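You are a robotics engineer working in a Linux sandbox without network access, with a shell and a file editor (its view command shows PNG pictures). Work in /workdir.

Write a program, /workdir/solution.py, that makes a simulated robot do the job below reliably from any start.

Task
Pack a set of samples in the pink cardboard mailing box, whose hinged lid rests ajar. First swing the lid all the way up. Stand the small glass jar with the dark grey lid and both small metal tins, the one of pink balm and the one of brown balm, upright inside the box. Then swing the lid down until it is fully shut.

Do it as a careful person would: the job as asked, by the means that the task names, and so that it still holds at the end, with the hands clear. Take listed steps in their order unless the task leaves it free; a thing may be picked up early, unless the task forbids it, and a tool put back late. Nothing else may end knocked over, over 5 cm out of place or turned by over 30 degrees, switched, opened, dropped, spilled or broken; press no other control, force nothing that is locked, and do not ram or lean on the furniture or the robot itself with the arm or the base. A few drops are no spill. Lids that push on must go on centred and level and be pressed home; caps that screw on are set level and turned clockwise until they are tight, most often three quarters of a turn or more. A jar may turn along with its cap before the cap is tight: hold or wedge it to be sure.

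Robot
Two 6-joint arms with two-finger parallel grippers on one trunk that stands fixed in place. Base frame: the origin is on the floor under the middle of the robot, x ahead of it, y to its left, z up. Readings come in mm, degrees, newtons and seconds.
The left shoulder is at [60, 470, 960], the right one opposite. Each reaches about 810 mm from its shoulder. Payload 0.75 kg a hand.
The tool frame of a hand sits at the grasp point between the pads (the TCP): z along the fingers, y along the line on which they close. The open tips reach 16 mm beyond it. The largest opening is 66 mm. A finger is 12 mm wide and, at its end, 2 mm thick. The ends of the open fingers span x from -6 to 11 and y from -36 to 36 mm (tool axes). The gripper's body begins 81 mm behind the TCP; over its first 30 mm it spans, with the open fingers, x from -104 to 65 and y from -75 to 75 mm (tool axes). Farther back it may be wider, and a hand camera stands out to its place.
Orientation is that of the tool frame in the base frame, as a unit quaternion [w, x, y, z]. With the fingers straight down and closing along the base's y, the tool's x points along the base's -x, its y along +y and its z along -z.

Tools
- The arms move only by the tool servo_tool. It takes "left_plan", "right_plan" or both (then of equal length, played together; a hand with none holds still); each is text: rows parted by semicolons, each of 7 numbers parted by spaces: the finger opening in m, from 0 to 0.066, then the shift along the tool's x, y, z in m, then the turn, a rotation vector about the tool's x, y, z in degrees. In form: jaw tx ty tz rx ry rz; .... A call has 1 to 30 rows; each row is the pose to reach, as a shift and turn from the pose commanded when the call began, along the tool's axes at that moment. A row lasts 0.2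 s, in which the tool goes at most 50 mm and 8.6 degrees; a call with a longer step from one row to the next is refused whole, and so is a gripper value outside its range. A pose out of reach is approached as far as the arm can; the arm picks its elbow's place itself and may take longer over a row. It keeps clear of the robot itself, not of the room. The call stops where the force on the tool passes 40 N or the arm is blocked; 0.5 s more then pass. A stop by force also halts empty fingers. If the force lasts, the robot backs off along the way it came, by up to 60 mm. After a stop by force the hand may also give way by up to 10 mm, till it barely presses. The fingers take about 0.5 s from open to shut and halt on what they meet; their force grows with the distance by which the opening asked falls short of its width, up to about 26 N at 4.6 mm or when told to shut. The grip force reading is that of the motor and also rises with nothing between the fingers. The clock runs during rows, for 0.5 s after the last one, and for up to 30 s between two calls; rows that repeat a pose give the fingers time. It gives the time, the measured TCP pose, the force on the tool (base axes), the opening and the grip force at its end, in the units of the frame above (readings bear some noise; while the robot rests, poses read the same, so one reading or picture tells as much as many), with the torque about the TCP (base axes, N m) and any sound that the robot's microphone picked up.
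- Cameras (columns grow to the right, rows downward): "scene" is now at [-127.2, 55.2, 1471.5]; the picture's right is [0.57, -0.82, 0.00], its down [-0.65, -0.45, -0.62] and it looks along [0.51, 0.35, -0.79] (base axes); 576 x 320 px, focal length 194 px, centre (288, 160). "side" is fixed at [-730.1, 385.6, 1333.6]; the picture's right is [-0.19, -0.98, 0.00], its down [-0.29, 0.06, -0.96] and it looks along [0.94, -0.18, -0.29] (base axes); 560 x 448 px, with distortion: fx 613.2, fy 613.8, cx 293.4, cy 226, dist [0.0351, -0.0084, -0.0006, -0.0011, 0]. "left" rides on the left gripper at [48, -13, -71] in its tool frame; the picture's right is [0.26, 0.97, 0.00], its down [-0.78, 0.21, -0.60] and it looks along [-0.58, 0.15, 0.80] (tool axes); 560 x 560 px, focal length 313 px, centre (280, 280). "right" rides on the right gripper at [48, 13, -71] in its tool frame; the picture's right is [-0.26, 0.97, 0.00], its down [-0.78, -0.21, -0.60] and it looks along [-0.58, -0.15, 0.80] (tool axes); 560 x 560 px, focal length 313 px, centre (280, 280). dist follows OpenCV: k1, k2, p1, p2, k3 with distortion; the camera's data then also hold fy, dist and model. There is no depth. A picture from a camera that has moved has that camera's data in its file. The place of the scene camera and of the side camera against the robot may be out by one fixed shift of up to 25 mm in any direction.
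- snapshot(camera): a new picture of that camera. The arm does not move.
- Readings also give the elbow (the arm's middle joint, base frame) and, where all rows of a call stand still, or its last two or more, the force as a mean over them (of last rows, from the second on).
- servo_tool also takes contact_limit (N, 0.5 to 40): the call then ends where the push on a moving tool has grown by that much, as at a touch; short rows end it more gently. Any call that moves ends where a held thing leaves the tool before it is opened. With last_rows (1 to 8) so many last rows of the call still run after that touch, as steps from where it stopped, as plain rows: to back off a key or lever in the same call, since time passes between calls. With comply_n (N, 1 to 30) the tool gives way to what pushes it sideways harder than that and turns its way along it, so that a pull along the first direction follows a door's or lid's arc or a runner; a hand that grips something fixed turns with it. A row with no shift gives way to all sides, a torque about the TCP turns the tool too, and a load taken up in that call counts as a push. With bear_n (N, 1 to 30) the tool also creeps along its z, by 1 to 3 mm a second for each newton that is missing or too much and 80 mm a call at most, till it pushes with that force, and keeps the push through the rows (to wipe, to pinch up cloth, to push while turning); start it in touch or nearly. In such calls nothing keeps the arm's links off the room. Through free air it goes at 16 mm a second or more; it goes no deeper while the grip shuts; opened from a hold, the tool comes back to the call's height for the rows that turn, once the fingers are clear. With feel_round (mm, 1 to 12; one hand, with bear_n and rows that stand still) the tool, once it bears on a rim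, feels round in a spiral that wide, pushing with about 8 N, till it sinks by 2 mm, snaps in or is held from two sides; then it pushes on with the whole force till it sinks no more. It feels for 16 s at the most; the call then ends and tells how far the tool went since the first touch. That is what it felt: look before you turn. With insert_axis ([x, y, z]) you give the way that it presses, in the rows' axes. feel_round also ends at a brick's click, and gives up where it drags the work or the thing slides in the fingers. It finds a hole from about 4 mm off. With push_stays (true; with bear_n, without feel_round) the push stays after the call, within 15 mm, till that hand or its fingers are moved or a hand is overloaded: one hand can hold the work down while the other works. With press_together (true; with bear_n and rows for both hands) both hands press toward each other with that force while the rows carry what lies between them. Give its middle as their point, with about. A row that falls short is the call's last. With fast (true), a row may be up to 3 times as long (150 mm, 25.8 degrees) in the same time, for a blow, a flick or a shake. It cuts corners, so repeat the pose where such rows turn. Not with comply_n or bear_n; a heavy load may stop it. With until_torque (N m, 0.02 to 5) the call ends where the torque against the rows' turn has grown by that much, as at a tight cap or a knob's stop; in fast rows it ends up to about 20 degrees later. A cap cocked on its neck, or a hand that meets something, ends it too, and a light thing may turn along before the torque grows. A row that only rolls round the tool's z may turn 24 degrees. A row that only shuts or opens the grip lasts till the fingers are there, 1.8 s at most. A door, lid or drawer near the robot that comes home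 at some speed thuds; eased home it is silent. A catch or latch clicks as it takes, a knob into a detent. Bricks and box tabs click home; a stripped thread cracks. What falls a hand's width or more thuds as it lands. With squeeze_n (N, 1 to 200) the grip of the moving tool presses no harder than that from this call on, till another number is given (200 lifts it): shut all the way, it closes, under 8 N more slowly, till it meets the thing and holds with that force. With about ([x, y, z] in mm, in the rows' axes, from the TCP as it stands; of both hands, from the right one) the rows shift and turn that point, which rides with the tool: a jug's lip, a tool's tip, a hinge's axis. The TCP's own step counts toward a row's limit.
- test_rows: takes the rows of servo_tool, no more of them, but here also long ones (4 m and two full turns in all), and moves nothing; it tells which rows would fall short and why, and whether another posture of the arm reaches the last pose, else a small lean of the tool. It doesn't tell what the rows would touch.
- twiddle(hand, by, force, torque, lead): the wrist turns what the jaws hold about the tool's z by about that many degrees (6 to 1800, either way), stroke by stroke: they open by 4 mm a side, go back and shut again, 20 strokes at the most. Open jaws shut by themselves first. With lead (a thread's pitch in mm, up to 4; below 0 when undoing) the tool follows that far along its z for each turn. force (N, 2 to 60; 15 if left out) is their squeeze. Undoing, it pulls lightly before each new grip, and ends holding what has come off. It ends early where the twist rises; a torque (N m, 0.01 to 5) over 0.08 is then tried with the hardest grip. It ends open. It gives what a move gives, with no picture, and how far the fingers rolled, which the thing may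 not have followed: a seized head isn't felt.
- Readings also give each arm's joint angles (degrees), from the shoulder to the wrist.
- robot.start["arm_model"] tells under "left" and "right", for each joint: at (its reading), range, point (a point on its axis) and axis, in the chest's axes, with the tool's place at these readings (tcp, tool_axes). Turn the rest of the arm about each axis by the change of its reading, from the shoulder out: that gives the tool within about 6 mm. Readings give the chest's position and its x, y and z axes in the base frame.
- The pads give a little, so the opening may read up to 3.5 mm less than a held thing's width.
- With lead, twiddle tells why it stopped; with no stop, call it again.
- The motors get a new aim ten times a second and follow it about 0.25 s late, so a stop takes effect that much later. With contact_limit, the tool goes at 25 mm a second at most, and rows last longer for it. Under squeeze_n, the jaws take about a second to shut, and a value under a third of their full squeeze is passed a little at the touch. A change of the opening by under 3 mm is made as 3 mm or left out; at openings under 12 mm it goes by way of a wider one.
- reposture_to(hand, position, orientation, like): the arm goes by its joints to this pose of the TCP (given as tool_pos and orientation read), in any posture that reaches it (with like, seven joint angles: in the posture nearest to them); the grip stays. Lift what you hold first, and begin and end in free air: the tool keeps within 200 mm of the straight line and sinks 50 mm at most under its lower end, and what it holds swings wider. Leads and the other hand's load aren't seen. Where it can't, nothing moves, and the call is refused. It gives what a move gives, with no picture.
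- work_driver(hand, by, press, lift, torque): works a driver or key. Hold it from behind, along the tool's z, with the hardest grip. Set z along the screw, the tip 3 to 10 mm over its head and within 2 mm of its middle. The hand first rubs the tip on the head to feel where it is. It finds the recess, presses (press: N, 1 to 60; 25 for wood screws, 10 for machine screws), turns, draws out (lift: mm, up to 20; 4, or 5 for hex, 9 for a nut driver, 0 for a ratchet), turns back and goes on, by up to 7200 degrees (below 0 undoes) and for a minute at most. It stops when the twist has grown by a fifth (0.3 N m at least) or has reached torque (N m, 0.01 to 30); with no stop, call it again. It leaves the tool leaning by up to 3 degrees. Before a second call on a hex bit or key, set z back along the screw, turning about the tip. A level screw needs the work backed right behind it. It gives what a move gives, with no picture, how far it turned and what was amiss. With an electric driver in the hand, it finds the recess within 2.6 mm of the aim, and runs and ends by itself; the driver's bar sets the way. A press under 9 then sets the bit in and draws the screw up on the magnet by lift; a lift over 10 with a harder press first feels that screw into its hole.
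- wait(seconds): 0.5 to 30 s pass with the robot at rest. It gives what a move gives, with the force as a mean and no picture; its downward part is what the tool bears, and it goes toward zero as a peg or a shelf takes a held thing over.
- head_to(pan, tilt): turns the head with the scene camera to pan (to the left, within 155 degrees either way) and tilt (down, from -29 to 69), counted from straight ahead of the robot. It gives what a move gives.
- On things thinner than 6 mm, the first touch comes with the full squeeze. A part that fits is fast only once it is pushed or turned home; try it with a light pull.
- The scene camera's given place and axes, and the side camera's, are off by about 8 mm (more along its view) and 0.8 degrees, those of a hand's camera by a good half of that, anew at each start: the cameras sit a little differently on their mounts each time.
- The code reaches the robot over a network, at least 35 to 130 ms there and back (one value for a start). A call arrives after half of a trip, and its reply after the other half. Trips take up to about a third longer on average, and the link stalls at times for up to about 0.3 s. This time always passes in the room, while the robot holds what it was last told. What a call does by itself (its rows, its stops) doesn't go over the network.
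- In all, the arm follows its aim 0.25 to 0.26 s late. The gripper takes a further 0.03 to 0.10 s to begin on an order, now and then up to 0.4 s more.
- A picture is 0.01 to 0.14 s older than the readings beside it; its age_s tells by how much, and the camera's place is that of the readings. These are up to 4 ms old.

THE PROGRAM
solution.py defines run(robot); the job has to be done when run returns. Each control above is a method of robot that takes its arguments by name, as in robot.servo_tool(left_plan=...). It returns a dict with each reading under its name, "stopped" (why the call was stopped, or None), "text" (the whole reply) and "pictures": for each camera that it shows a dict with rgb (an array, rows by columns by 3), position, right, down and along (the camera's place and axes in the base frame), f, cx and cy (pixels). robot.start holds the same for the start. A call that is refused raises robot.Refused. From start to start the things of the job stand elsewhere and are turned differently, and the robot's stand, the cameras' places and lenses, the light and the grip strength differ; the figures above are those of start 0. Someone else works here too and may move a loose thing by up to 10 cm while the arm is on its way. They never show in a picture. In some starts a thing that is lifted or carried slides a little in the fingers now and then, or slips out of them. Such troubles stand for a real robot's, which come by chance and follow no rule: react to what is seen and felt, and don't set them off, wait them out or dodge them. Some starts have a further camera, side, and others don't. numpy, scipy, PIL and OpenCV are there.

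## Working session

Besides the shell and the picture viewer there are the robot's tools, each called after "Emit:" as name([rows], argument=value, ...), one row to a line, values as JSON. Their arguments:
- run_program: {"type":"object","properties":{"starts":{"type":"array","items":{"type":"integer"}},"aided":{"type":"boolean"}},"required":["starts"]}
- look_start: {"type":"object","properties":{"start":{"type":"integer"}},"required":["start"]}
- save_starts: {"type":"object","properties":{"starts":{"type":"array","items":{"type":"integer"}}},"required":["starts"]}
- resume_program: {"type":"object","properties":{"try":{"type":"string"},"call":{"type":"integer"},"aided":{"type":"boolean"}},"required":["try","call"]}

Start 0 reads:
clock: 0.0
left_tool_pos: [290.8, 417.1, 1158.8]
left_orientation: [-0.004, 0.0, 1.0, 0.002]
left_contact_force: [-0.8, 0.7, -0.3]
left_ft_torque: [-0.04, 0.04, -0.01]
left_grip_width: 66.0
left_grip_force: 0.1
left_joint angles: [12.9, -19.9, 0.0, 91.1, -0.1, 109.2, 12.8]
left_elbow: [15.0, 480.1, 1261.9]
right_tool_pos: [289.9, 4.0, 1048.6]
right_orientation: [-0.004, -0.001, 1.0, -0.006]
right_contact_force: [0.3, 2.5, 1.1]
right_ft_torque: [-0.01, 0.02, 0.02]
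right_grip_width: 66.0
right_grip_force: 0.1
right_joint angles: [64.1, 44.8, 0.0, 22.1, 0.1, 113.9, 64.0]
right_elbow: [171.0, -242.0, 1131.0]
chest position: [0.1, 0.0, 959.9]
chest axes: [[1.0, -0.0002, 0.0], [0.0002, 1.0, 0.0], [0.0, 0.0, 1.0]]
head pan, tilt: [34.7, 52.0]
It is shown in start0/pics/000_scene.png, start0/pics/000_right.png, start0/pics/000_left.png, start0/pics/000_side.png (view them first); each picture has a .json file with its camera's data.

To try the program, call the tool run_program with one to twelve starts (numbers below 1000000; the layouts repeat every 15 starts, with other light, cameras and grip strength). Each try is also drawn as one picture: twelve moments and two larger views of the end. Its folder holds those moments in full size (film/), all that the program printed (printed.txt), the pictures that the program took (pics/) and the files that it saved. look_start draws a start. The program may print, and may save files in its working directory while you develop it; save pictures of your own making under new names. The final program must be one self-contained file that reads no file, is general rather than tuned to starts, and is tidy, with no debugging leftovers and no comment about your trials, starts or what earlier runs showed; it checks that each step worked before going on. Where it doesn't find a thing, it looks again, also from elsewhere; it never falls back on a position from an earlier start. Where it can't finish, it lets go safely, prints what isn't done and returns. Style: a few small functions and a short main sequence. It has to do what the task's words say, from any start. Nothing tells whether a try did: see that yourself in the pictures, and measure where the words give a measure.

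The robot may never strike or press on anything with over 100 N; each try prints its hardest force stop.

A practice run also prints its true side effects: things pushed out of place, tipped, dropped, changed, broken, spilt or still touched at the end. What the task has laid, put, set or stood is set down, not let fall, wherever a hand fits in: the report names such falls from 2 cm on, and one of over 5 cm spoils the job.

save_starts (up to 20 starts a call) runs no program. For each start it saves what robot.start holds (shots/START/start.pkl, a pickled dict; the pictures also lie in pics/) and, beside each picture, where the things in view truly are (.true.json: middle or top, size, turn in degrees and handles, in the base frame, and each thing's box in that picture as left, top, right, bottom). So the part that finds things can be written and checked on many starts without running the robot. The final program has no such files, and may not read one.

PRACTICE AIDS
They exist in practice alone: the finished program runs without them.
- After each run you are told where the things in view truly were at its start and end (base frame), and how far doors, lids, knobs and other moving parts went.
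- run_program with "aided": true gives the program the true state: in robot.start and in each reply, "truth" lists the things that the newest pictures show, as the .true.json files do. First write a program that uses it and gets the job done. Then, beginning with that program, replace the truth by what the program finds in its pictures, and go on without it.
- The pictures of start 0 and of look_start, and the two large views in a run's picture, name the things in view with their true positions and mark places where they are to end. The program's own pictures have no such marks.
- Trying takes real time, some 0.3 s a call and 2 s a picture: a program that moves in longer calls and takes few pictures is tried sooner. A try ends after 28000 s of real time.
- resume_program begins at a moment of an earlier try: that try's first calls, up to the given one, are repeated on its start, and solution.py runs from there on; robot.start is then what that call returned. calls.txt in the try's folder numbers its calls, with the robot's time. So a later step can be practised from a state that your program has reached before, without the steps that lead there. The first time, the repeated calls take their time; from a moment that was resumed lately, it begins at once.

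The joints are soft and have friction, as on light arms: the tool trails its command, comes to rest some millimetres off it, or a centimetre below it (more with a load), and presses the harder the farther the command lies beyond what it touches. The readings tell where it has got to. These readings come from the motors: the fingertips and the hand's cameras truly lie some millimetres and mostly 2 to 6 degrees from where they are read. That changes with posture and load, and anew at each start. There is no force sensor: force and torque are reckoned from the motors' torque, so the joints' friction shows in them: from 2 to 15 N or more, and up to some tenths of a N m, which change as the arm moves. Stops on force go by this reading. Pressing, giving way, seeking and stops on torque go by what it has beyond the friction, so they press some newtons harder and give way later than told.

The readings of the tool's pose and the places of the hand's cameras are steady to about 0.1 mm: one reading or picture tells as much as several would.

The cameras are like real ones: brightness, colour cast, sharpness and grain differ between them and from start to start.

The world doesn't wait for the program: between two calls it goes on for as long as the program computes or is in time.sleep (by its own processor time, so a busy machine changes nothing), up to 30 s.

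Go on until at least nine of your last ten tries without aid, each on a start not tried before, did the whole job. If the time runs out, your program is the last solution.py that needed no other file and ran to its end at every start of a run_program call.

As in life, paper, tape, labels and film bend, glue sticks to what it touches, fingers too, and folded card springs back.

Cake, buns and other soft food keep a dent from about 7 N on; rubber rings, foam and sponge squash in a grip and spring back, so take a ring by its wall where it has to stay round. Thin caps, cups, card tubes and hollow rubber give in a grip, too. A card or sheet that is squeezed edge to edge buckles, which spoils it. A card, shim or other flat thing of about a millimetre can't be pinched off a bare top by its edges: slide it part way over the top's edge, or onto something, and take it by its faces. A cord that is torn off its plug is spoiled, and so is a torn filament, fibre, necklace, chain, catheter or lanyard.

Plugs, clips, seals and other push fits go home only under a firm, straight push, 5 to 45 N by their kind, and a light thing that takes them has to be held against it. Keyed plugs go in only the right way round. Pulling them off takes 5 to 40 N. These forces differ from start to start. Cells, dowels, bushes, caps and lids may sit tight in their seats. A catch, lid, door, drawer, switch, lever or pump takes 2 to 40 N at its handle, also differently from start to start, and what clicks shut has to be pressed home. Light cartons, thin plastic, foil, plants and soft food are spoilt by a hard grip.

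```bash
cd /workdir; ls -laR . | head -60; for f in start0/pics/*.json; do echo $f; cat $f; echo; done; nproc; free -g; python3 -c "import numpy, scipy, cv2, PIL; print(numpy.__version__, scipy.__version__, cv2.__version__, PIL.__version__)"; python3 --version; pip list 2>/dev/null
```

```text
.:
total 16
drwxr-xr-x  4 agent agent 4096 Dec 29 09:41 .
drwxr-xr-x 22 root  root  4096 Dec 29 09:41 ..
drwxr-xr-x  2 agent agent 4096 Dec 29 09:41 pics
drwxr-xr-x  3 agent agent 4096 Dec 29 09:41 start0

./pics:
total 8
drwxr-xr-x 2 agent agent 4096 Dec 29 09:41 .
drwxr-xr-x 4 agent agent 4096 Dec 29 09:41 ..

./start0:
total 12
drwxr-xr-x 3 agent agent 4096 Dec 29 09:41 .
drwxr-xr-x 4 agent agent 4096 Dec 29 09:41 ..
drwxr-xr-x 2 agent agent 4096 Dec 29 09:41 pics

./start0/pics:
total 1544
drwxr-xr-x 2 agent agent   4096 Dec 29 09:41 .
drwxr-xr-x 3 agent agent   4096 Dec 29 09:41 ..
-rw-r--r-- 1 agent agent    195 Jan  1  1970 000_left.json
-rw-r--r-- 1 agent agent 448064 Jan  1  1970 000_left.png
-rw-r--r-- 1 agent agent    195 Jan  1  1970 000_right.json
-rw-r--r-- 1 agent agent 455122 Jan  1  1970 000_right.png
-rw-r--r-- 1 agent agent    195 Jan  1  1970 000_scene.json
-rw-r--r-- 1 agent agent 307168 Jan  1  1970 000_scene.png
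-rw-r--r-- 1 agent agent    276 Jan  1  1970 000_side.json
-rw-r--r-- 1 agent agent 339613 Jan  1  1970 000_side.png
start0/pics/000_left.json
{"position": [242.9, 404.8, 1229.6], "right": [-0.2553, 0.9668, 0.004], "down": [0.7801, 0.2035, 0.5916], "along": [0.5712, 0.1541, -0.8063], "f": 312.9, "cx": 280.0, "cy": 280.0, "age_s": 0.043}
start0/pics/000_right.json
{"position": [241.9, 17.1, 1119.4], "right": [0.255, 0.9668, -0.0155], "down": [0.7804, -0.1964, 0.5936], "along": [0.571, -0.1634, -0.8046], "f": 312.9, "cx": 280.0, "cy": 280.0, "age_s": 0.025}
start0/pics/000_scene.json
{"position": [-127.2, 55.2, 1471.5], "right": [0.5688, -0.8225, 0.0], "down": [-0.6481, -0.4482, -0.6157], "along": [0.5064, 0.3502, -0.788], "f": 193.5, "cx": 288.0, "cy": 160.0, "age_s": 0.046}
start0/pics/000_side.json
{"position": [-730.1, 385.6, 1333.6], "right": [-0.1889, -0.982, 0.0], "down": [-0.2881, 0.0554, -0.956], "along": [0.9388, -0.1806, -0.2934], "f": 613.2, "cx": 293.4, "cy": 226.0, "fy": 613.8, "dist": [0.0351, -0.0084, -0.0006, -0.0011, 0], "model": "radial", "age_s": 0.056}
2
               total        used        free      shared  buff/cache   available
Mem:               3           0           3           0           0           3
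Swap:              0           0           0
2.3.5 1.16.1 4.12.0 12.3.0
Python 3.13.15
```

View /workdir/start0/pics/000_scene.png

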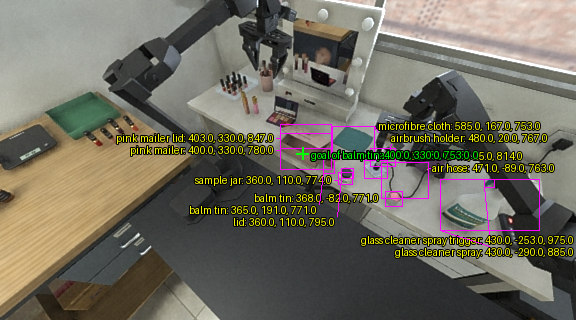

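View /workdir/start0/pics/000_right.png

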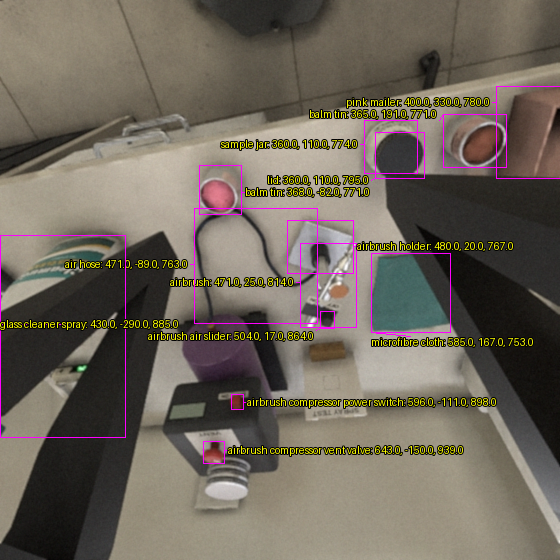

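View /workdir/start0/pics/000_left.png

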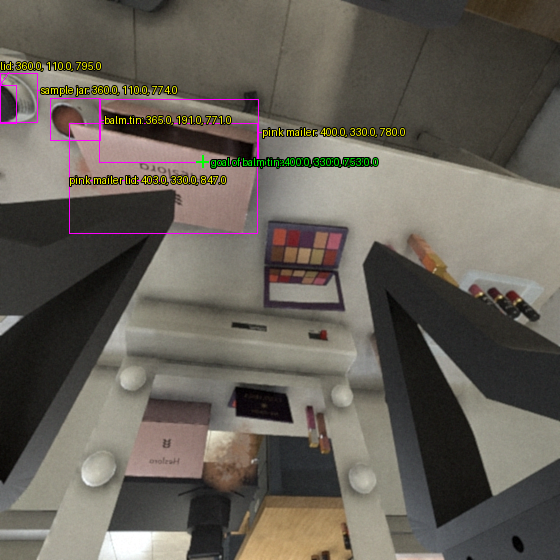

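View /workdir/start0/pics/000_side.png

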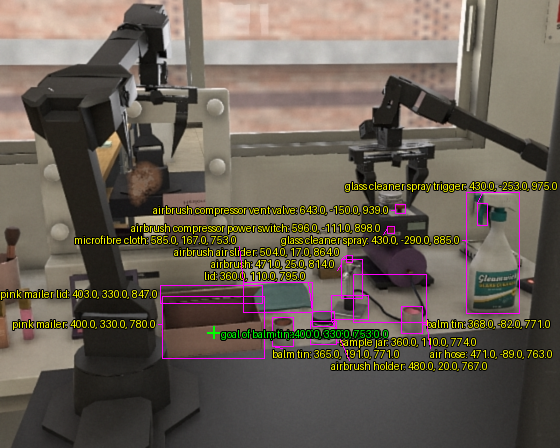

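Emit:
save_starts(starts=[0,1,2,3,4,5,6,7,8,9,10,11,12,13,14,15,16,17,18,19])

```text
shots/0: start.pkl, pics/000_scene.true.json, pics/000_right.true.json, pics/000_left.true.json, pics/000_side.true.json
shots/1: start.pkl, pics/000_scene.true.json, pics/000_right.true.json, pics/000_left.true.json, pics/000_side.true.json
shots/2: start.pkl, pics/000_scene.true.json, pics/000_right.true.json, pics/000_left.true.json, pics/000_side.true.json
shots/3: start.pkl, pics/000_scene.true.json, pics/000_right.true.json, pics/000_left.true.json, pics/000_side.true.json
shots/4: start.pkl, pics/000_scene.true.json, pics/000_right.true.json, pics/000_left.true.json, pics/000_side.true.json
shots/5: start.pkl, pics/000_scene.true.json, pics/000_right.true.json, pics/000_left.true.json, pics/000_side.true.json
shots/6: start.pkl, pics/000_scene.true.json, pics/000_right.true.json, pics/000_left.true.json, pics/000_side.true.json
shots/7: start.pkl, pics/000_scene.true.json, pics/000_right.true.json, pics/000_left.true.json, pics/000_side.true.json
shots/8: start.pkl, pics/000_scene.true.json, pics/000_right.true.json, pics/000_left.true.json, pics/000_side.true.json
shots/9: start.pkl, pics/000_scene.true.json, pics/000_right.true.json, pics/000_left.true.json, pics/000_side.true.json
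start 10: the simulator could not run this start; take another
shots/11: start.pkl, pics/000_scene.true.json, pics/000_right.true.json, pics/000_left.true.json, pics/000_side.true.json
shots/12: start.pkl, pics/000_scene.true.json, pics/000_right.true.json, pics/000_left.true.json, pics/000_side.true.json
shots/13: start.pkl, pics/000_scene.true.json, pics/000_right.true.json, pics/000_left.true.json, pics/000_side.true.json
shots/14: start.pkl, pics/000_scene.true.json, pics/000_right.true.json, pics/000_left.true.json, pics/000_side.true.json
shots/15: start.pkl, pics/000_scene.true.json, pics/000_right.true.json, pics/000_left.true.json, pics/000_side.true.json
shots/16: start.pkl, pics/000_scene.true.json, pics/000_right.true.json, pics/000_left.true.json, pics/000_side.true.json
shots/17: start.pkl, pics/000_scene.true.json, pics/000_right.true.json, pics/000_left.true.json, pics/000_side.true.json
shots/18: start.pkl, pics/000_scene.true.json, pics/000_right.true.json, pics/000_left.true.json, pics/000_side.true.json
shots/19: start.pkl, pics/000_scene.true.json, pics/000_right.true.json, pics/000_left.true.json, pics/000_side.true.json
```

```bash
cd /workdir; ls shots/0/pics shots/1/pics; cat shots/0/pics/000_scene.true.json; echo; python3 -c "
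import pickle
d=pickle.load(open('shots/0/start.pkl','rb'))
for k,v in d.items():
    if k=='pictures':
        for c,p in v.items(): print(c,{a:(b if a!='rgb' else b.shape) for a,b in p.items()})
    else: print(k,':',v)
"
```

```text
shots/0/pics:
000_left.json
000_left.png
000_left.true.json
000_right.json
000_right.png
000_right.true.json
000_scene.json
000_scene.png
000_scene.true.json
000_side.json
000_side.png
000_side.true.json

shots/1/pics:
000_left.json
000_left.png
000_left.true.json
000_right.json
000_right.png
000_right.true.json
000_scene.json
000_scene.png
000_scene.true.json
000_side.json
000_side.png
000_side.true.json
{"time_s": 0.0, "things": [{"name": "pink mailer lid", "centre": [403.0, 330.0, 847.0], "handles": [[345.0, 330.0, 879.0]], "moves": "turns", "axis": [0.0, 1.0, 0.0], "pivot": [465.0, 330.0, 812.0], "now": 29.3, "shut_open": [0.0, 130.0], "box": [280, 124, 331, 148]}, {"name": "sample jar", "centre": [360.0, 110.0, 774.0], "size": [52.0, 52.0, 48.0], "yaw": -90.0, "tilt": 0, "foot_top_z": [750.0, 798.0], "box": [338, 172, 352, 184]}, {"name": "pink mailer inside", "top": [400.0, 330.0, 753.0], "size": [178.0, 118.0], "yaw": -90.0}, {"name": "balm tin", "centre": [368.0, -82.0, 771.0], "size": [42.0, 42.0, 42.0], "yaw": 149.0, "tilt": 0, "foot_top_z": [750.0, 792.0], "box": [385, 191, 402, 206]}, {"name": "balm tin", "centre": [365.0, 191.0, 771.0], "size": [42.0, 42.0, 42.0], "yaw": -1.0, "tilt": 0, "foot_top_z": [750.0, 792.0], "box": [323, 159, 334, 173]}, {"name": "lid", "centre": [360.0, 110.0, 795.0], "size": [44.0, 44.0, 12.0], "yaw": -90.0, "tilt": 0, "foot_top_z": [789.0, 801.0], "box": [341, 168, 353, 178]}, {"name": "airbrush air slider", "centre": [504.0, 17.0, 864.0], "handles": [[504.0, 17.0, 866.0]], "moves": "slides", "axis":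 [-0.5, -0.87, 0.0], "now": 0.0, "shut_open": [0.0, 18.0]}, {"name": "airbrush", "centre": [471.0, 25.0, 814.0], "size": [22.0, 120.0, 116.0], "yaw": -120.0, "tilt": 0, "foot_top_z": [756.0, 872.0], "handles": [[480.0, 20.0, 818.0]], "box": [370, 148, 395, 166]}, {"name": "glass cleaner spray trigger", "centre": [430.0, -253.0, 975.0], "handles": [[430.0, -247.0, 970.0]], "moves": "turns", "axis": [-1.0, 0.0, 0.0], "pivot": [430.0, -258.0, 998.0], "now": -0.0, "shut_open": [0.0, 20.0], "box": [484, 179, 494, 187]}, {"name": "airbrush holder", "centre": [480.0, 20.0, 767.0], "size": [70.0, 70.0, 34.0], "yaw": -120.0, "tilt": 0, "foot_top_z": [750.0, 784.0], "box": [364, 160, 387, 178]}, {"name": "air hose", "centre": [471.0, -89.0, 763.0], "corners": [[545.0, -150.0, 800.0], [489.0, 11.0, 792.0], [405.0, -74.0, 753.0], [426.0, -137.0, 753.0]], "top_z": 800.0, "box": [381, 162, 428, 198]}, {"name": "airbrush compressor power switch", "centre": [596.0, -111.0, 898.0], "handles": [[595.0, -111.0, 898.0]], "moves": "slides", "axis": [0.0, -1.0, 0.0], "now": 0.0, "shut_open": [0.0, 18.0]}, {"name": "glass cleaner spray", "centre": [430.0, -290.0, 885.0], "size": [111.0, 58.0, 270.0], "yaw": -90.0, "tilt": 0, "foot_top_z": [750.0, 1020.0], "box": [440, 179, 539, 230]}, {"name": "airbrush compressor vent valve", "centre": [643.0, -150.0, 939.0], "handles": [[643.0, -150.0, 942.0]], "moves": "turns", "axis": [0.0, 0.0, -1.0], "pivot": [643.0, -150.0, 925.0], "now": 0.0, "shut_open": [0.0, 90.0]}, {"name": "pink mailer", "centre": [400.0, 330.0, 780.0], "size": [190.0, 130.0, 60.0], "yaw": -90.0, "tilt": 0, "foot_top_z": [750.0, 810.0], "box": [280, 133, 331, 169]}, {"name": "microfibre cloth", "centre": [585.0, 167.0, 753.0], "corners": [[659.0, 238.0, 754.0], [512.0, 246.0, 754.0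], [508.0, 99.0, 753.0], [655.0, 91.0, 755.0]], "top_z": 756.0, "own_corners": [[512.0, 246.0, 754.0], [508.0, 99.0, 753.0], [655.0, 91.0, 755.0], [659.0, 238.0, 754.0]], "lies_open": 1.0, "box": [332, 126, 374, 157]}]}
stopped : None
text : clock: 0.0
left_tool_pos: [290.8, 417.1, 1158.8]
left_orientation: [-0.004, 0.0, 1.0, 0.002]
left_contact_force: [-0.8, 0.7, -0.3]
left_ft_torque: [-0.04, 0.04, -0.01]
left_grip_width: 66.0
left_grip_force: 0.1
left_joint angles: [12.9, -19.9, 0.0, 91.1, -0.1, 109.2, 12.8]
left_elbow: [15.0, 480.1, 1261.9]
right_tool_pos: [289.9, 4.0, 1048.6]
right_orientation: [-0.004, -0.001, 1.0, -0.006]
right_contact_force: [0.3, 2.5, 1.1]
right_ft_torque: [-0.01, 0.02, 0.02]
right_grip_width: 66.0
right_grip_force: 0.1
right_joint angles: [64.1, 44.8, 0.0, 22.1, 0.1, 113.9, 64.0]
right_elbow: [171.0, -242.0, 1131.0]
chest position: [0.1, 0.0, 959.9]
chest axes: [[1.0, -0.0002, 0.0], [0.0002, 1.0, 0.0], [0.0, 0.0, 1.0]]
head pan, tilt: [34.7, 52.0]
clock : 0.0
left_tool_pos : [290.8, 417.1, 1158.8]
left_orientation : [-0.004, 0.0, 1.0, 0.002]
left_contact_force : [-0.8, 0.7, -0.3]
left_ft_torque : [-0.04, 0.04, -0.01]
left_grip_width : 66.0
left_grip_force : 0.1
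left_joint angles : [12.9, -19.9, 0.0, 91.1, -0.1, 109.2, 12.8]
left_elbow : [15.0, 480.1, 1261.9]
right_tool_pos : [289.9, 4.0, 1048.6]
right_orientation : [-0.004, -0.001, 1.0, -0.006]
right_contact_force : [0.3, 2.5, 1.1]
right_ft_torque : [-0.01, 0.02, 0.02]
right_grip_width : 66.0
right_grip_force : 0.1
right_joint angles : [64.1, 44.8, 0.0, 22.1, 0.1, 113.9, 64.0]
right_elbow : [171.0, -242.0, 1131.0]
chest position : [0.1, 0.0, 959.9]
chest axes : [[1.0, -0.0002, 0.0], [0.0002, 1.0, 0.0], [0.0, 0.0, 1.0]]
head pan, tilt : [34.7, 52.0]
scene {'position': array([-127.2,   55.2, 1471.5]), 'right': array([ 0.5688, -0.8225,  0.    ]), 'down': array([-0.6481, -0.4482, -0.6157]), 'along': array([ 0.5064,  0.3502, -0.788 ]), 'f': 193.5, 'cx': 288.0, 'cy': 160.0, 'age_s': 0.046, 'rgb': (320, 576, 3)}
right {'position': array([ 241.9,   17.1, 1119.4]), 'right': array([ 0.255 ,  0.9668, -0.0155]), 'down': array([ 0.7804, -0.1964,  0.5936]), 'along': array([ 0.571 , -0.1634, -0.8046]), 'f': 312.9, 'cx': 280.0, 'cy': 280.0, 'age_s': 0.025, 'rgb': (560, 560, 3)}
left {'position': array([ 242.9,  404.8, 1229.6]), 'right': array([-0.2553,  0.9668,  0.004 ]), 'down': array([0.7801, 0.2035, 0.5916]), 'along': array([ 0.5712,  0.1541, -0.8063]), 'f': 312.9, 'cx': 280.0, 'cy': 280.0, 'age_s': 0.043, 'rgb': (560, 560, 3)}
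side {'position': array([-730.1,  385.6, 1333.6]), 'right': array([-0.1889, -0.982 ,  0.    ]), 'down': array([-0.2881,  0.0554, -0.956 ]), 'along': array([ 0.9388, -0.1806, -0.2934]), 'f': 613.2, 'cx': 293.4, 'cy': 226.0, 'fy': 613.8, 'dist': array([ 0.0351, -0.0084, -0.0006, -0.0011,  0.    ]), 'model': 'radial', 'age_s': 0.056, 'rgb': (448, 560, 3)}
arm_model : {'left': {'at': [12.91, -19.88, 0.0, 91.14, -0.07, 109.19, 12.82], 'range': [[-175.0, 175.0], [-104.0, 70.0], [0.0, 0.0], [2.0, 178.0], [-175.0, 175.0], [-105.0, 126.0], [-175.0, 175.0]], 'point': [[60.0, 470.0, -48.0], [60.0, 470.0, 0.0], [60.0, 470.0, 0.0], [15.2, 480.3, 302.4], [199.8, 438.0, 366.6], [292.1, 416.8, 398.8], [291.3, 417.1, 294.0]], 'axis': [[0.0, 0.0, -1.0], [0.2235, 0.9747, 0.0], [0.0, 0.0, 0.0], [0.2235, 0.9747, 0.0], [-0.923, 0.2116, -0.3213], [0.2231, 0.9748, 0.0011], [0.0073, -0.0028, 1.0]], 'slides': [False, False, False, False, False, False, False], 'tcp': [290.7, 417.4, 199.0], 'tool_axes': [[-1.0, 0.0005, 0.0065], [0.0005, 1.0, 0.0028], [-0.0065, 0.0028, -1.0]]}, 'right': {'at': [64.11, 44.84, 0.0, 22.09, 0.06, 113.91, 64.02], 'range': [[-175.0, 175.0], [-104.0, 70.0], [0.0, 0.0], [2.0, 178.0], [-175.0, 175.0], [-105.0, 126.0], [-175.0, 175.0]], 'point': [[60.0, -470.0, -48.1], [60.0, -470.0, 0.0], [60.0, -470.0, 0.0], [170.8, -241.7, 170.7], [251.2, -76.2, 249.1], [291.4, 6.6, 288.2], [290.6, 5.3, 183.5]], 'axis': [[0.0, 0.0, 1.0], [-0.8996, 0.4367, 0.0], [0.0, 0.0, 0.0], [-0.8996, 0.4367, 0.0], [0.4018, 0.8277, 0.3918], [-0.8998, 0.4364, 0.0009], [-0.0073, -0.0128, -0.9999]], 'slides': [False, False, False, False, False, False, False], 'tcp': [290.0, 4.0, 88.5], 'tool_axes': [[-1.0, -0.0011, 0.0065], [-0.0012, 0.9999, -0.0128], [-0.0065, -0.0128, -0.9999]]}}
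```

```bash
cd /workdir; mkdir -p dev; cat > dev/summ.py <<'E'
import json,glob,pickle,sys,os
for s in sorted(int(x) for x in os.listdir('shots')):
    if not os.path.exists(f'shots/{s}/start.pkl'): continue
    d=pickle.load(open(f'shots/{s}/start.pkl','rb'))
    print('==',s,list(d['pictures']),'L',d['left_tool_pos'],'R',d['right_tool_pos'],'chest',d['chest position'],d['head pan, tilt'],'sh',d['arm_model']['left']['point'][1], 'cam',d['pictures']['scene']['position'],d['pictures']['scene']['f'],d['pictures']['left']['f'])
    seen={}
    for f in glob.glob(f'shots/{s}/pics/*.true.json'):
        for t in json.load(open(f))['things']:
            seen[(t['name'],tuple(t.get('centre',t.get('top'))))]=t
    for k,t in sorted(seen.items()):
        if any(w in k[0] for w in ('mailer','tin','jar')) or k[0]=='lid':
            print('   ',k[0],k[1],t.get('size',''),t.get('yaw',''),t.get('foot_top_z',''),t.get('now',''),t.get('pivot',''),t.get('handles',''),t.get('shut_open',''))
    print('    others:',[(k[0],k[1]) for k in sorted(seen) if not(any(w in k[0] for w in ('mailer','tin','jar')) or k[0]=='lid')])
E
python3 dev/summ.py
```

```text
== 0 ['scene', 'right', 'left', 'side'] L [290.8, 417.1, 1158.8] R [289.9, 4.0, 1048.6] chest [0.1, 0.0, 959.9] [34.7, 52.0] sh [60.0, 470.0, 0.0] cam [-127.2   55.2 1471.5] 193.5 312.9
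    balm tin (365.0, 191.0, 771.0) [42.0, 42.0, 42.0] -1.0 [750.0, 792.0]    
    balm tin (368.0, -82.0, 771.0) [42.0, 42.0, 42.0] 149.0 [750.0, 792.0]    
    lid (360.0, 110.0, 795.0) [44.0, 44.0, 12.0] -90.0 [789.0, 801.0]    
    pink mailer (400.0, 330.0, 780.0) [190.0, 130.0, 60.0] -90.0 [750.0, 810.0]    
    pink mailer inside (400.0, 330.0, 753.0) [178.0, 118.0] -90.0     
    pink mailer lid (403.0, 330.0, 847.0)    29.3 [465.0, 330.0, 812.0] [[345.0, 330.0, 879.0]] [0.0, 130.0]
    sample jar (360.0, 110.0, 774.0) [52.0, 52.0, 48.0] -90.0 [750.0, 798.0]    
    others: [('air hose', (471.0, -89.0, 763.0)), ('airbrush', (471.0, 25.0, 814.0)), ('airbrush air slider', (504.0, 17.0, 864.0)), ('airbrush compressor power switch', (596.0, -111.0, 898.0)), ('airbrush compressor vent valve', (643.0, -150.0, 939.0)), ('airbrush holder', (480.0, 20.0, 767.0)), ('glass cleaner spray', (430.0, -290.0, 885.0)), ('glass cleaner spray trigger', (430.0, -253.0, 975.0)), ('microfibre cloth', (585.0, 167.0, 753.0))]
== 1 ['scene', 'right', 'left', 'side'] L [364.3, 477.6, 1100.4] R [396.0, -469.3, 1036.9] chest [-0.0, -0.1, 959.9] [31.5, 43.6] sh [60.0, 470.0, 0.0] cam [-114.9   56.5 1486.5] 243.6 312.9
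    balm tin (411.0, 35.0, 771.0) [42.0, 42.0, 42.0] 174.0 [750.0, 792.0]    
    balm tin (489.0, 123.0, 771.0) [42.0, 42.0, 42.0] -85.0 [750.0, 792.0]    
    pink mailer (450.0, 330.0, 780.0) [190.0, 130.0, 60.0] -90.0 [750.0, 810.0]    
    pink mailer inside (450.0, 330.0, 753.0) [178.0, 118.0] -90.0     
    pink mailer lid (453.0, 330.0, 847.0)    29.3 [515.0, 330.0, 812.0] [[395.0, 330.0, 879.0]] [0.0, 130.0]
    sample jar (410.0, 110.0, 774.0) [52.0, 52.0, 48.0] -90.0 [750.0, 798.0]    
    others: [('airbrush compressor vent valve', (693.0, -150.0, 939.0)), ('card reader', (530.0, -460.0, 761.0)), ('eye shadow palette', (550.0, 540.0, 756.0)), ('eye shadow palette lid', (606.0, 546.0, 805.0)), ('glass cleaner spray', (480.0, -290.0, 885.0)), ('glass cleaner spray trigger', (480.0, -253.0, 975.0)), ('lip gloss', (500.0, 730.0, 802.0)), ('lip gloss', (530.0, 690.0, 802.0)), ('lip gloss', (530.0, 770.0, 802.0))]
== 2 ['scene', 'right', 'left', 'side'] L [283.3, 439.2, 1159.6] R [289.7, 6.7, 1050.1] chest [-0.1, -0.1, 960.0] [19.6, 55.5] sh [60.0, 470.0, 0.0] cam [-120.6   30.7 1465.7] 237.0 312.9
    balm tin (392.0, -5.0, 771.0) [42.0, 42.0, 42.0] 64.0 [750.0, 792.0]    
    balm tin (427.0, 170.0, 771.0) [42.0, 42.0, 42.0] 92.0 [750.0, 792.0]    
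    lid (410.0, 110.0, 795.0) [44.0, 44.0, 12.0] -90.0 [789.0, 801.0]    
    pink mailer (450.0, 330.0, 780.0) [190.0, 130.0, 60.0] -90.0 [750.0, 810.0]    
    pink mailer inside (450.0, 330.0, 753.0) [178.0, 118.0] -90.0     
    pink mailer lid (453.0, 330.0, 847.0)    29.3 [515.0, 330.0, 812.0] [[395.0, 330.0, 879.0]] [0.0, 130.0]
    sample jar (410.0, 110.0, 774.0) [52.0, 52.0, 48.0] -90.0 [750.0, 798.0]    
    others: [('air hose', (521.0, -89.0, 763.0)), ('airbrush', (521.0, 25.0, 814.0)), ('airbrush air slider', (554.0, 17.0, 864.0)), ('airbrush compressor power switch', (646.0, -111.0, 898.0)), ('airbrush holder', (530.0, 20.0, 767.0)), ('glass cleaner spray', (480.0, -290.0, 885.0)), ('glass cleaner spray trigger', (480.0, -253.0, 975.0))]
== 3 ['scene', 'right', 'left', 'side'] L [317.6, 475.4, 1110.0] R [396.2, -470.2, 1036.8] chest [-0.0, 0.1, 959.9] [24.2, 58.1] sh [60.0, 470.0, 0.0] cam [-127.1   35.8 1461.7] 203.8 312.9
    balm tin (303.0, -160.0, 771.0) [42.0, 42.0, 42.0] -17.0 [750.0, 792.0]    
    balm tin (310.0, 182.0, 771.0) [42.0, 42.0, 42.0] 83.0 [750.0, 792.0]    
    pink mailer (350.0, 330.0, 780.0) [190.0, 130.0, 60.0] -90.0 [750.0, 810.0]    
    pink mailer inside (350.0, 330.0, 753.0) [178.0, 118.0] -90.0     
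    pink mailer lid (353.0, 330.0, 847.0)    29.3 [415.0, 330.0, 812.0] [[295.0, 330.0, 879.0]] [0.0, 130.0]
    sample jar (310.0, 110.0, 774.0) [52.0, 52.0, 48.0] -90.0 [750.0, 798.0]    
    others: [('airbrush compressor power switch', (546.0, -111.0, 898.0)), ('airbrush compressor vent valve', (593.0, -150.0, 939.0)), ('card reader', (430.0, -460.0, 761.0)), ('card reader charger', (680.0, -450.0, 768.0)), ('eye shadow palette', (450.0, 540.0, 756.0)), ('eye shadow palette lid', (506.0, 546.0, 805.0)), ('glass cleaner spray', (380.0, -290.0, 885.0)), ('glass cleaner spray trigger', (380.0, -253.0, 975.0)), ('lip gloss', (400.0, 730.0, 802.0)), ('lip gloss', (430.0, 690.0, 802.0))]
== 4 ['scene', 'right', 'left', 'side'] L [303.8, 425.5, 1116.8] R [395.7, -470.7, 1037.2] chest [0.0, -0.0, 959.9] [17.6, 45.2] sh [60.0, 470.0, 0.0] cam [-105.8   32.2 1483.5] 236.0 312.9
    balm tin (292.0, 231.0, 771.0) [42.0, 42.0, 42.0] 128.0 [750.0, 792.0]    
    balm tin (310.0, 20.0, 771.0) [42.0, 42.0, 42.0] -90.0 [750.0, 792.0]    
    lid (310.0, 160.0, 795.0) [44.0, 44.0, 12.0] -90.0 [789.0, 801.0]    
    pink mailer (350.0, 380.0, 780.0) [190.0, 130.0, 60.0] -90.0 [750.0, 810.0]    
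    pink mailer inside (350.0, 380.0, 753.0) [178.0, 118.0] -90.0     
    pink mailer lid (353.0, 380.0, 847.0)    29.3 [415.0, 380.0, 812.0] [[295.0, 380.0, 879.0]] [0.0, 130.0]
    sample jar (310.0, 160.0, 774.0) [52.0, 52.0, 48.0] -90.0 [750.0, 798.0]    
    others: [('airbrush compressor vent valve', (593.0, -100.0, 939.0)), ('bulb mirror', (690.0, 520.0, 985.0)), ('card reader', (430.0, -410.0, 761.0)), ('card reader charger', (680.0, -400.0, 768.0)), ('eye shadow palette', (450.0, 590.0, 756.0)), ('eye shadow palette lid', (506.0, 596.0, 805.0)), ('glass cleaner spray', (380.0, -240.0, 885.0)), ('glass cleaner spray trigger', (380.0, -203.0, 975.0))]
== 5 ['scene', 'right', 'left', 'side'] L [289.0, 438.9, 1107.1] R [395.8, -470.2, 1036.9] chest [0.1, -0.1, 959.9] [31.9, 46.0] sh [60.0, 470.0, 0.0] cam [-117.7   55.6 1482.1] 219.5 312.9
    balm tin (346.0, -13.0, 771.0) [42.0, 42.0, 42.0] 103.0 [750.0, 792.0]    
    balm tin (469.0, 188.0, 771.0) [42.0, 42.0, 42.0] 164.0 [750.0, 792.0]    
    pink mailer (400.0, 330.0, 780.0) [190.0, 130.0, 60.0] -90.0 [750.0, 810.0]    
    pink mailer inside (400.0, 330.0, 753.0) [178.0, 118.0] -90.0     
    pink mailer lid (403.0, 330.0, 847.0)    29.3 [465.0, 330.0, 812.0] [[345.0, 330.0, 879.0]] [0.0, 130.0]
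    sample jar (360.0, 110.0, 774.0) [52.0, 52.0, 48.0] -90.0 [750.0, 798.0]    
    others: [('airbrush compressor power switch', (596.0, -111.0, 898.0)), ('airbrush compressor vent valve', (643.0, -150.0, 939.0)), ('card reader', (480.0, -460.0, 761.0)), ('card reader charger', (730.0, -450.0, 768.0)), ('eye shadow palette', (500.0, 540.0, 756.0)), ('eye shadow palette lid', (556.0, 546.0, 805.0)), ('glass cleaner spray', (430.0, -290.0, 885.0)), ('glass cleaner spray trigger', (430.0, -253.0, 975.0)), ('lip gloss', (480.0, 690.0, 802.0))]
== 6 ['scene', 'right', 'left', 'side'] L [340.7, 369.1, 1158.9] R [396.0, -471.0, 1036.2] chest [0.0, -0.0, 960.1] [27.2, 52.3] sh [60.0, 470.0, 0.0] cam [-121.2   44.1 1471.1] 194.4 312.9
    balm tin (356.0, -103.0, 771.0) [42.0, 42.0, 42.0] 154.0 [750.0, 792.0]    
    balm tin (448.0, 192.0, 771.0) [42.0, 42.0, 42.0] -180.0 [750.0, 792.0]    
    lid (360.0, 110.0, 795.0) [44.0, 44.0, 12.0] -90.0 [789.0, 801.0]    
    pink mailer (400.0, 330.0, 780.0) [190.0, 130.0, 60.0] -90.0 [750.0, 810.0]    
    pink mailer inside (400.0, 330.0, 753.0) [178.0, 118.0] -90.0     
    pink mailer lid (403.0, 330.0, 847.0)    29.3 [465.0, 330.0, 812.0] [[345.0, 330.0, 879.0]] [0.0, 130.0]
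    sample jar (360.0, 110.0, 774.0) [52.0, 52.0, 48.0] -90.0 [750.0, 798.0]    
    others: [('airbrush compressor power switch', (596.0, -111.0, 898.0)), ('airbrush compressor vent valve', (643.0, -150.0, 939.0)), ('card reader', (480.0, -460.0, 761.0)), ('card reader charger', (730.0, -450.0, 768.0)), ('glass cleaner spray', (430.0, -290.0, 885.0)), ('glass cleaner spray trigger', (430.0, -253.0, 975.0))]
== 7 ['scene', 'right', 'left', 'side'] L [309.2, 441.0, 1137.7] R [289.9, 5.7, 1048.0] chest [-0.1, -0.1, 960.0] [18.2, 48.2] sh [60.0, 470.0, 0.0] cam [-109.9   32.  1478. ] 260.3 312.9
    balm tin (369.0, -122.0, 771.0) [42.0, 42.0, 42.0] 26.0 [750.0, 792.0]    
    balm tin (471.0, 109.0, 771.0) [42.0, 42.0, 42.0] 86.0 [750.0, 792.0]    
    lid (360.0, 110.0, 795.0) [44.0, 44.0, 12.0] -90.0 [789.0, 801.0]    
    pink mailer (400.0, 330.0, 780.0) [190.0, 130.0, 60.0] -90.0 [750.0, 810.0]    
    pink mailer inside (400.0, 330.0, 753.0) [178.0, 118.0] -90.0     
    pink mailer lid (403.0, 330.0, 847.0)    29.3 [465.0, 330.0, 812.0] [[345.0, 330.0, 879.0]] [0.0, 130.0]
    sample jar (360.0, 110.0, 774.0) [52.0, 52.0, 48.0] -90.0 [750.0, 798.0]    
    others: [('air hose', (471.0, -89.0, 763.0)), ('airbrush', (471.0, 25.0, 814.0)), ('airbrush air slider', (504.0, 17.0, 864.0)), ('airbrush compressor power switch', (596.0, -111.0, 898.0)), ('airbrush compressor vent valve', (643.0, -150.0, 939.0)), ('airbrush holder', (480.0, 20.0, 767.0)), ('eye shadow palette lid', (556.0, 546.0, 805.0)), ('glass cleaner spray', (430.0, -290.0, 885.0)), ('glass cleaner spray trigger', (430.0, -253.0, 975.0))]
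== 8 ['scene', 'right', 'left', 'side'] L [297.3, 396.6, 1086.2] R [396.0, -469.5, 1036.3] chest [-0.1, -0.1, 960.1] [7.7, 46.2] sh [60.0, 470.0, 0.0] cam [-103.2   14.1 1481.7] 192.2 312.9
    balm tin (367.0, -54.0, 771.0) [42.0, 42.0, 42.0] 166.0 [750.0, 792.0]    
    balm tin (442.0, 151.0, 771.0) [42.0, 42.0, 42.0] -166.0 [750.0, 792.0]    
    lid (360.0, 110.0, 795.0) [44.0, 44.0, 12.0] -90.0 [789.0, 801.0]    
    pink mailer (400.0, 330.0, 780.0) [190.0, 130.0, 60.0] -90.0 [750.0, 810.0]    
    pink mailer inside (400.0, 330.0, 753.0) [178.0, 118.0] -90.0     
    pink mailer lid (403.0, 330.0, 847.0)    29.3 [465.0, 330.0, 812.0] [[345.0, 330.0, 879.0]] [0.0, 130.0]
    sample jar (360.0, 110.0, 774.0) [52.0, 52.0, 48.0] -90.0 [750.0, 798.0]    
    others: [('airbrush compressor power switch', (596.0, -111.0, 898.0)), ('airbrush compressor vent valve', (643.0, -150.0, 939.0)), ('card reader', (480.0, -460.0, 761.0)), ('card reader charger', (730.0, -450.0, 768.0)), ('eye shadow palette', (500.0, 540.0, 756.0)), ('eye shadow palette lid', (556.0, 546.0, 805.0)), ('glass cleaner spray', (430.0, -290.0, 885.0)), ('glass cleaner spray trigger', (430.0, -253.0, 975.0)), ('lip gloss', (480.0, 690.0, 802.0))]
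== 9 ['scene', 'right', 'left', 'side'] L [354.3, 378.1, 1079.4] R [396.0, -470.8, 1036.4] chest [-0.1, 0.0, 960.0] [-1.8, 57.0] sh [60.0, 470.0, 0.0] cam [-117.8   -2.8 1463.3] 240.1 312.9
    balm tin (410.0, -30.0, 771.0) [42.0, 42.0, 42.0] -90.0 [750.0, 792.0]    
    balm tin (497.0, 191.0, 771.0) [42.0, 42.0, 42.0] 66.0 [750.0, 792.0]    
    lid (410.0, 110.0, 795.0) [44.0, 44.0, 12.0] -90.0 [789.0, 801.0]    
    pink mailer (450.0, 330.0, 780.0) [190.0, 130.0, 60.0] -90.0 [750.0, 810.0]    
    pink mailer inside (450.0, 330.0, 753.0) [178.0, 118.0] -90.0     
    pink mailer lid (453.0, 330.0, 847.0)    29.3 [515.0, 330.0, 812.0] [[395.0, 330.0, 879.0]] [0.0, 130.0]
    sample jar (410.0, 110.0, 774.0) [52.0, 52.0, 48.0] -90.0 [750.0, 798.0]    
    others: [('airbrush compressor vent valve', (693.0, -150.0, 939.0)), ('card reader', (530.0, -460.0, 761.0)), ('eye shadow palette', (550.0, 540.0, 756.0)), ('eye shadow palette lid', (606.0, 546.0, 805.0)), ('glass cleaner spray', (480.0, -290.0, 885.0)), ('glass cleaner spray trigger', (480.0, -253.0, 975.0))]
== 11 ['scene', 'right', 'left', 'side'] L [272.3, 401.1, 1094.2] R [396.1, -470.4, 1037.0] chest [0.2, 0.1, 960.1] [0.2, 60.7] sh [60.0, 470.0, 0.0] cam [-1.2380e+02  2.0000e-01  1.4578e+03] 212.2 312.9
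    balm tin (379.0, 46.0, 771.0) [42.0, 42.0, 42.0] -1.0 [750.0, 792.0]    
    balm tin (442.0, 183.0, 771.0) [42.0, 42.0, 42.0] -64.0 [750.0, 792.0]    
    lid (360.0, 110.0, 795.0) [44.0, 44.0, 12.0] -90.0 [789.0, 801.0]    
    pink mailer (400.0, 330.0, 780.0) [190.0, 130.0, 60.0] -90.0 [750.0, 810.0]    
    pink mailer inside (400.0, 330.0, 753.0) [178.0, 118.0] -90.0     
    pink mailer lid (403.0, 330.0, 847.0)    29.3 [465.0, 330.0, 812.0] [[345.0, 330.0, 879.0]] [0.0, 130.0]
    sample jar (360.0, 110.0, 774.0) [52.0, 52.0, 48.0] -90.0 [750.0, 798.0]    
    others: [('airbrush compressor power switch', (596.0, -111.0, 898.0)), ('airbrush compressor vent valve', (643.0, -150.0, 939.0)), ('card reader', (480.0, -460.0, 761.0)), ('card reader charger', (730.0, -450.0, 768.0)), ('eye shadow palette', (500.0, 540.0, 756.0)), ('eye shadow palette lid', (556.0, 546.0, 805.0)), ('glass cleaner spray', (430.0, -290.0, 885.0)), ('glass cleaner spray trigger', (430.0, -253.0, 975.0))]
== 12 ['scene', 'right', 'left', 'side'] L [299.7, 414.1, 1175.8] R [289.9, -0.1, 1048.8] chest [0.1, -0.2, 959.9] [41.8, 56.0] sh [60.0, 470.0, 0.0] cam [-139.3   60.6 1464.9] 216.9 312.9
    balm tin (342.0, 4.0, 771.0) [42.0, 42.0, 42.0] -95.0 [750.0, 792.0]    
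    balm tin (470.0, 191.0, 771.0) [42.0, 42.0, 42.0] 101.0 [750.0, 792.0]    
    lid (360.0, 110.0, 795.0) [44.0, 44.0, 12.0] -90.0 [789.0, 801.0]    
    pink mailer (400.0, 330.0, 780.0) [190.0, 130.0, 60.0] -90.0 [750.0, 810.0]    
    pink mailer inside (400.0, 330.0, 753.0) [178.0, 118.0] -90.0     
    pink mailer lid (403.0, 330.0, 847.0)    29.3 [465.0, 330.0, 812.0] [[345.0, 330.0, 879.0]] [0.0, 130.0]
    sample jar (360.0, 110.0, 774.0) [52.0, 52.0, 48.0] -90.0 [750.0, 798.0]    
    others: [('air hose', (471.0, -89.0, 763.0)), ('airbrush', (471.0, 25.0, 814.0)), ('airbrush air slider', (504.0, 17.0, 864.0)), ('airbrush compressor power switch', (596.0, -111.0, 898.0)), ('airbrush compressor vent valve', (643.0, -150.0, 939.0)), ('airbrush holder', (480.0, 20.0, 767.0)), ('glass cleaner spray', (430.0, -290.0, 885.0)), ('glass cleaner spray trigger', (430.0, -253.0, 975.0))]
== 13 ['scene', 'right', 'left', 'side'] L [370.1, 398.0, 1100.6] R [395.9, -470.8, 1037.3] chest [-0.1, -0.1, 960.0] [19.4, 59.4] sh [60.0, 470.0, 0.0] cam [-126.5   28.3 1459.7] 202.0 312.9
    balm tin (359.0, 33.0, 771.0) [42.0, 42.0, 42.0] 167.0 [750.0, 792.0]    
    balm tin (403.0, 174.0, 771.0) [42.0, 42.0, 42.0] 80.0 [750.0, 792.0]    
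    lid (360.0, 110.0, 795.0) [44.0, 44.0, 12.0] -90.0 [789.0, 801.0]    
    pink mailer (400.0, 330.0, 780.0) [190.0, 130.0, 60.0] -90.0 [750.0, 810.0]    
    pink mailer inside (400.0, 330.0, 753.0) [178.0, 118.0] -90.0     
    pink mailer lid (403.0, 330.0, 847.0)    29.3 [465.0, 330.0, 812.0] [[345.0, 330.0, 879.0]] [0.0, 130.0]
    sample jar (360.0, 110.0, 774.0) [52.0, 52.0, 48.0] -90.0 [750.0, 798.0]    
    others: [('airbrush compressor vent valve', (643.0, -150.0, 939.0)), ('bulb mirror', (740.0, 470.0, 985.0)), ('card reader', (480.0, -460.0, 761.0)), ('card reader charger', (730.0, -450.0, 768.0)), ('eye shadow palette', (500.0, 540.0, 756.0)), ('eye shadow palette lid', (556.0, 546.0, 805.0)), ('glass cleaner spray', (430.0, -290.0, 885.0)), ('glass cleaner spray trigger', (430.0, -253.0, 975.0)), ('lip gloss', (480.0, 690.0, 802.0))]
== 14 ['scene', 'right', 'left', 'side'] L [273.7, 393.0, 1145.7] R [395.9, -469.4, 1037.2] chest [-0.1, -0.2, 960.1] [27.0, 50.1] sh [60.0, 470.0, 0.0] cam [-118.3   45.2 1474.7] 262.2 312.9
    balm tin (345.0, -59.0, 771.0) [42.0, 42.0, 42.0] 110.0 [750.0, 792.0]    
    balm tin (471.0, 120.0, 771.0) [42.0, 42.0, 42.0] 97.0 [750.0, 792.0]    
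    pink mailer (400.0, 330.0, 780.0) [190.0, 130.0, 60.0] -90.0 [750.0, 810.0]    
    pink mailer inside (400.0, 330.0, 753.0) [178.0, 118.0] -90.0     
    pink mailer lid (403.0, 330.0, 847.0)    29.3 [465.0, 330.0, 812.0] [[345.0, 330.0, 879.0]] [0.0, 130.0]
    sample jar (360.0, 110.0, 774.0) [52.0, 52.0, 48.0] -90.0 [750.0, 798.0]    
    others: [('airbrush compressor power switch', (596.0, -111.0, 898.0)), ('airbrush compressor vent valve', (643.0, -150.0, 939.0)), ('card reader', (480.0, -460.0, 761.0)), ('card reader charger', (730.0, -450.0, 768.0)), ('glass cleaner spray', (430.0, -290.0, 885.0)), ('glass cleaner spray trigger', (430.0, -253.0, 975.0))]
== 15 ['scene', 'right', 'left', 'side'] L [298.2, 352.9, 1076.8] R [395.9, -469.6, 1036.9] chest [0.0, -0.0, 959.9] [7.8, 43.0] sh [60.0, 470.0, 0.0] cam [ -99.2   14.8 1487.7] 228.6 312.9
    balm tin (365.0, 191.0, 771.0) [42.0, 42.0, 42.0] 0.0 [750.0, 792.0]    
    balm tin (368.0, -82.0, 771.0) [42.0, 42.0, 42.0] 149.0 [750.0, 792.0]    
    lid (360.0, 110.0, 795.0) [44.0, 44.0, 12.0] -90.0 [789.0, 801.0]    
    pink mailer (400.0, 330.0, 780.0) [190.0, 130.0, 60.0] -90.0 [750.0, 810.0]    
    pink mailer inside (400.0, 330.0, 753.0) [178.0, 118.0] -90.0     
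    pink mailer lid (403.0, 330.0, 847.0)    29.3 [465.0, 330.0, 812.0] [[345.0, 330.0, 879.0]] [0.0, 130.0]
    sample jar (360.0, 110.0, 774.0) [52.0, 52.0, 48.0] -90.0 [750.0, 798.0]    
    others: [('airbrush air slider', (504.0, 17.0, 864.0)), ('airbrush compressor power switch', (596.0, -111.0, 898.0)), ('airbrush compressor vent valve', (643.0, -150.0, 939.0)), ('card reader', (480.0, -460.0, 761.0)), ('card reader charger', (730.0, -450.0, 768.0)), ('eye shadow palette', (500.0, 540.0, 756.0)), ('eye shadow palette lid', (556.0, 546.0, 805.0)), ('glass cleaner spray', (430.0, -290.0, 885.0)), ('glass cleaner spray trigger', (430.0, -253.0, 975.0))]
== 16 ['scene', 'right', 'left', 'side'] L [307.0, 435.4, 1153.1] R [396.0, -469.0, 1036.9] chest [-0.1, -0.2, 959.9] [24.7, 54.3] sh [60.0, 470.0, 0.0] cam [-122.    39.1 1467.8] 226.8 312.9
    balm tin (411.0, 35.0, 771.0) [42.0, 42.0, 42.0] 174.0 [750.0, 792.0]    
    balm tin (489.0, 123.0, 771.0) [42.0, 42.0, 42.0] -85.0 [750.0, 792.0]    
    pink mailer (450.0, 330.0, 780.0) [190.0, 130.0, 60.0] -90.0 [750.0, 810.0]    
    pink mailer inside (450.0, 330.0, 753.0) [178.0, 118.0] -90.0     
    pink mailer lid (453.0, 330.0, 847.0)    29.3 [515.0, 330.0, 812.0] [[395.0, 330.0, 879.0]] [0.0, 130.0]
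    sample jar (410.0, 110.0, 774.0) [52.0, 52.0, 48.0] -90.0 [750.0, 798.0]    
    others: [('airbrush compressor vent valve', (693.0, -150.0, 939.0)), ('card reader', (530.0, -460.0, 761.0)), ('glass cleaner spray', (480.0, -290.0, 885.0)), ('glass cleaner spray trigger', (480.0, -253.0, 975.0))]
== 17 ['scene', 'right', 'left', 'side'] L [329.9, 373.6, 1090.3] R [396.0, -470.9, 1036.5] chest [-0.1, -0.1, 960.0] [19.2, 42.8] sh [60.0, 470.0, 0.0] cam [-104.    35.9 1488.1] 209.5 312.9
    balm tin (392.0, -5.0, 771.0) [42.0, 42.0, 42.0] 64.0 [750.0, 792.0]    
    balm tin (427.0, 170.0, 771.0) [42.0, 42.0, 42.0] 92.0 [750.0, 792.0]    
    lid (410.0, 110.0, 795.0) [44.0, 44.0, 12.0] -90.0 [789.0, 801.0]    
    pink mailer (450.0, 330.0, 780.0) [190.0, 130.0, 60.0] -90.0 [750.0, 810.0]    
    pink mailer inside (450.0, 330.0, 753.0) [178.0, 118.0] -90.0     
    pink mailer lid (453.0, 330.0, 847.0)    29.3 [515.0, 330.0, 812.0] [[395.0, 330.0, 879.0]] [0.0, 130.0]
    sample jar (410.0, 110.0, 774.0) [52.0, 52.0, 48.0] -90.0 [750.0, 798.0]    
    others: [('airbrush compressor vent valve', (693.0, -150.0, 939.0)), ('card reader', (530.0, -460.0, 761.0)), ('eye shadow palette', (550.0, 540.0, 756.0)), ('eye shadow palette lid', (606.0, 546.0, 805.0)), ('glass cleaner spray', (480.0, -290.0, 885.0)), ('glass cleaner spray trigger', (480.0, -253.0, 975.0))]
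== 18 ['scene', 'right', 'left', 'side'] L [274.9, 390.8, 1129.7] R [396.1, -470.1, 1036.8] chest [-0.0, 0.0, 960.0] [7.9, 53.7] sh [60.0, 470.0, 0.0] cam [-113.4   13.  1468.7] 206.7 312.9
    balm tin (303.0, -160.0, 771.0) [42.0, 42.0, 42.0] -17.0 [750.0, 792.0]    
    balm tin (310.0, 182.0, 771.0) [42.0, 42.0, 42.0] 83.0 [750.0, 792.0]    
    lid (310.0, 110.0, 795.0) [44.0, 44.0, 12.0] -90.0 [789.0, 801.0]    
    pink mailer (350.0, 330.0, 780.0) [190.0, 130.0, 60.0] -90.0 [750.0, 810.0]    
    pink mailer inside (350.0, 330.0, 753.0) [178.0, 118.0] -90.0     
    pink mailer lid (353.0, 330.0, 847.0)    29.3 [415.0, 330.0, 812.0] [[295.0, 330.0, 879.0]] [0.0, 130.0]
    sample jar (310.0, 110.0, 774.0) [52.0, 52.0, 48.0] -90.0 [750.0, 798.0]    
    others: [('airbrush compressor', (620.0, -150.0, 840.0)), ('airbrush compressor power switch', (546.0, -111.0, 898.0)), ('airbrush compressor vent valve', (593.0, -150.0, 939.0)), ('card reader', (430.0, -460.0, 761.0)), ('card reader charger', (680.0, -450.0, 768.0)), ('eye shadow palette', (450.0, 540.0, 756.0)), ('eye shadow palette lid', (506.0, 546.0, 805.0)), ('glass cleaner spray', (380.0, -290.0, 885.0)), ('glass cleaner spray trigger', (380.0, -253.0, 975.0))]
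== 19 ['scene', 'right', 'left', 'side'] L [353.5, 471.9, 1141.2] R [396.0, -470.6, 1037.2] chest [0.2, 0.1, 960.1] [18.8, 55.0] sh [60.0, 470.0, 0.0] cam [-119.5   29.8 1466.6] 264.7 312.9
    balm tin (292.0, 231.0, 771.0) [42.0, 42.0, 42.0] 128.0 [750.0, 792.0]    
    balm tin (310.0, 20.0, 771.0) [42.0, 42.0, 42.0] -90.0 [750.0, 792.0]    
    pink mailer (350.0, 380.0, 780.0) [190.0, 130.0, 60.0] -90.0 [750.0, 810.0]    
    pink mailer inside (350.0, 380.0, 753.0) [178.0, 118.0] -90.0     
    pink mailer lid (353.0, 380.0, 847.0)    29.3 [415.0, 380.0, 812.0] [[295.0, 380.0, 879.0]] [0.0, 130.0]
    sample jar (310.0, 160.0, 774.0) [52.0, 52.0, 48.0] -90.0 [750.0, 798.0]    
    others: [('airbrush compressor vent valve', (593.0, -100.0, 939.0)), ('bulb mirror', (690.0, 520.0, 985.0)), ('card reader', (430.0, -410.0, 761.0)), ('card reader charger', (680.0, -400.0, 768.0)), ('eye shadow palette', (450.0, 590.0, 756.0)), ('eye shadow palette lid', (506.0, 596.0, 805.0)), ('glass cleaner spray', (380.0, -240.0, 885.0)), ('glass cleaner spray trigger', (380.0, -203.0, 975.0)), ('lip gloss', (430.0, 740.0, 802.0))]
```

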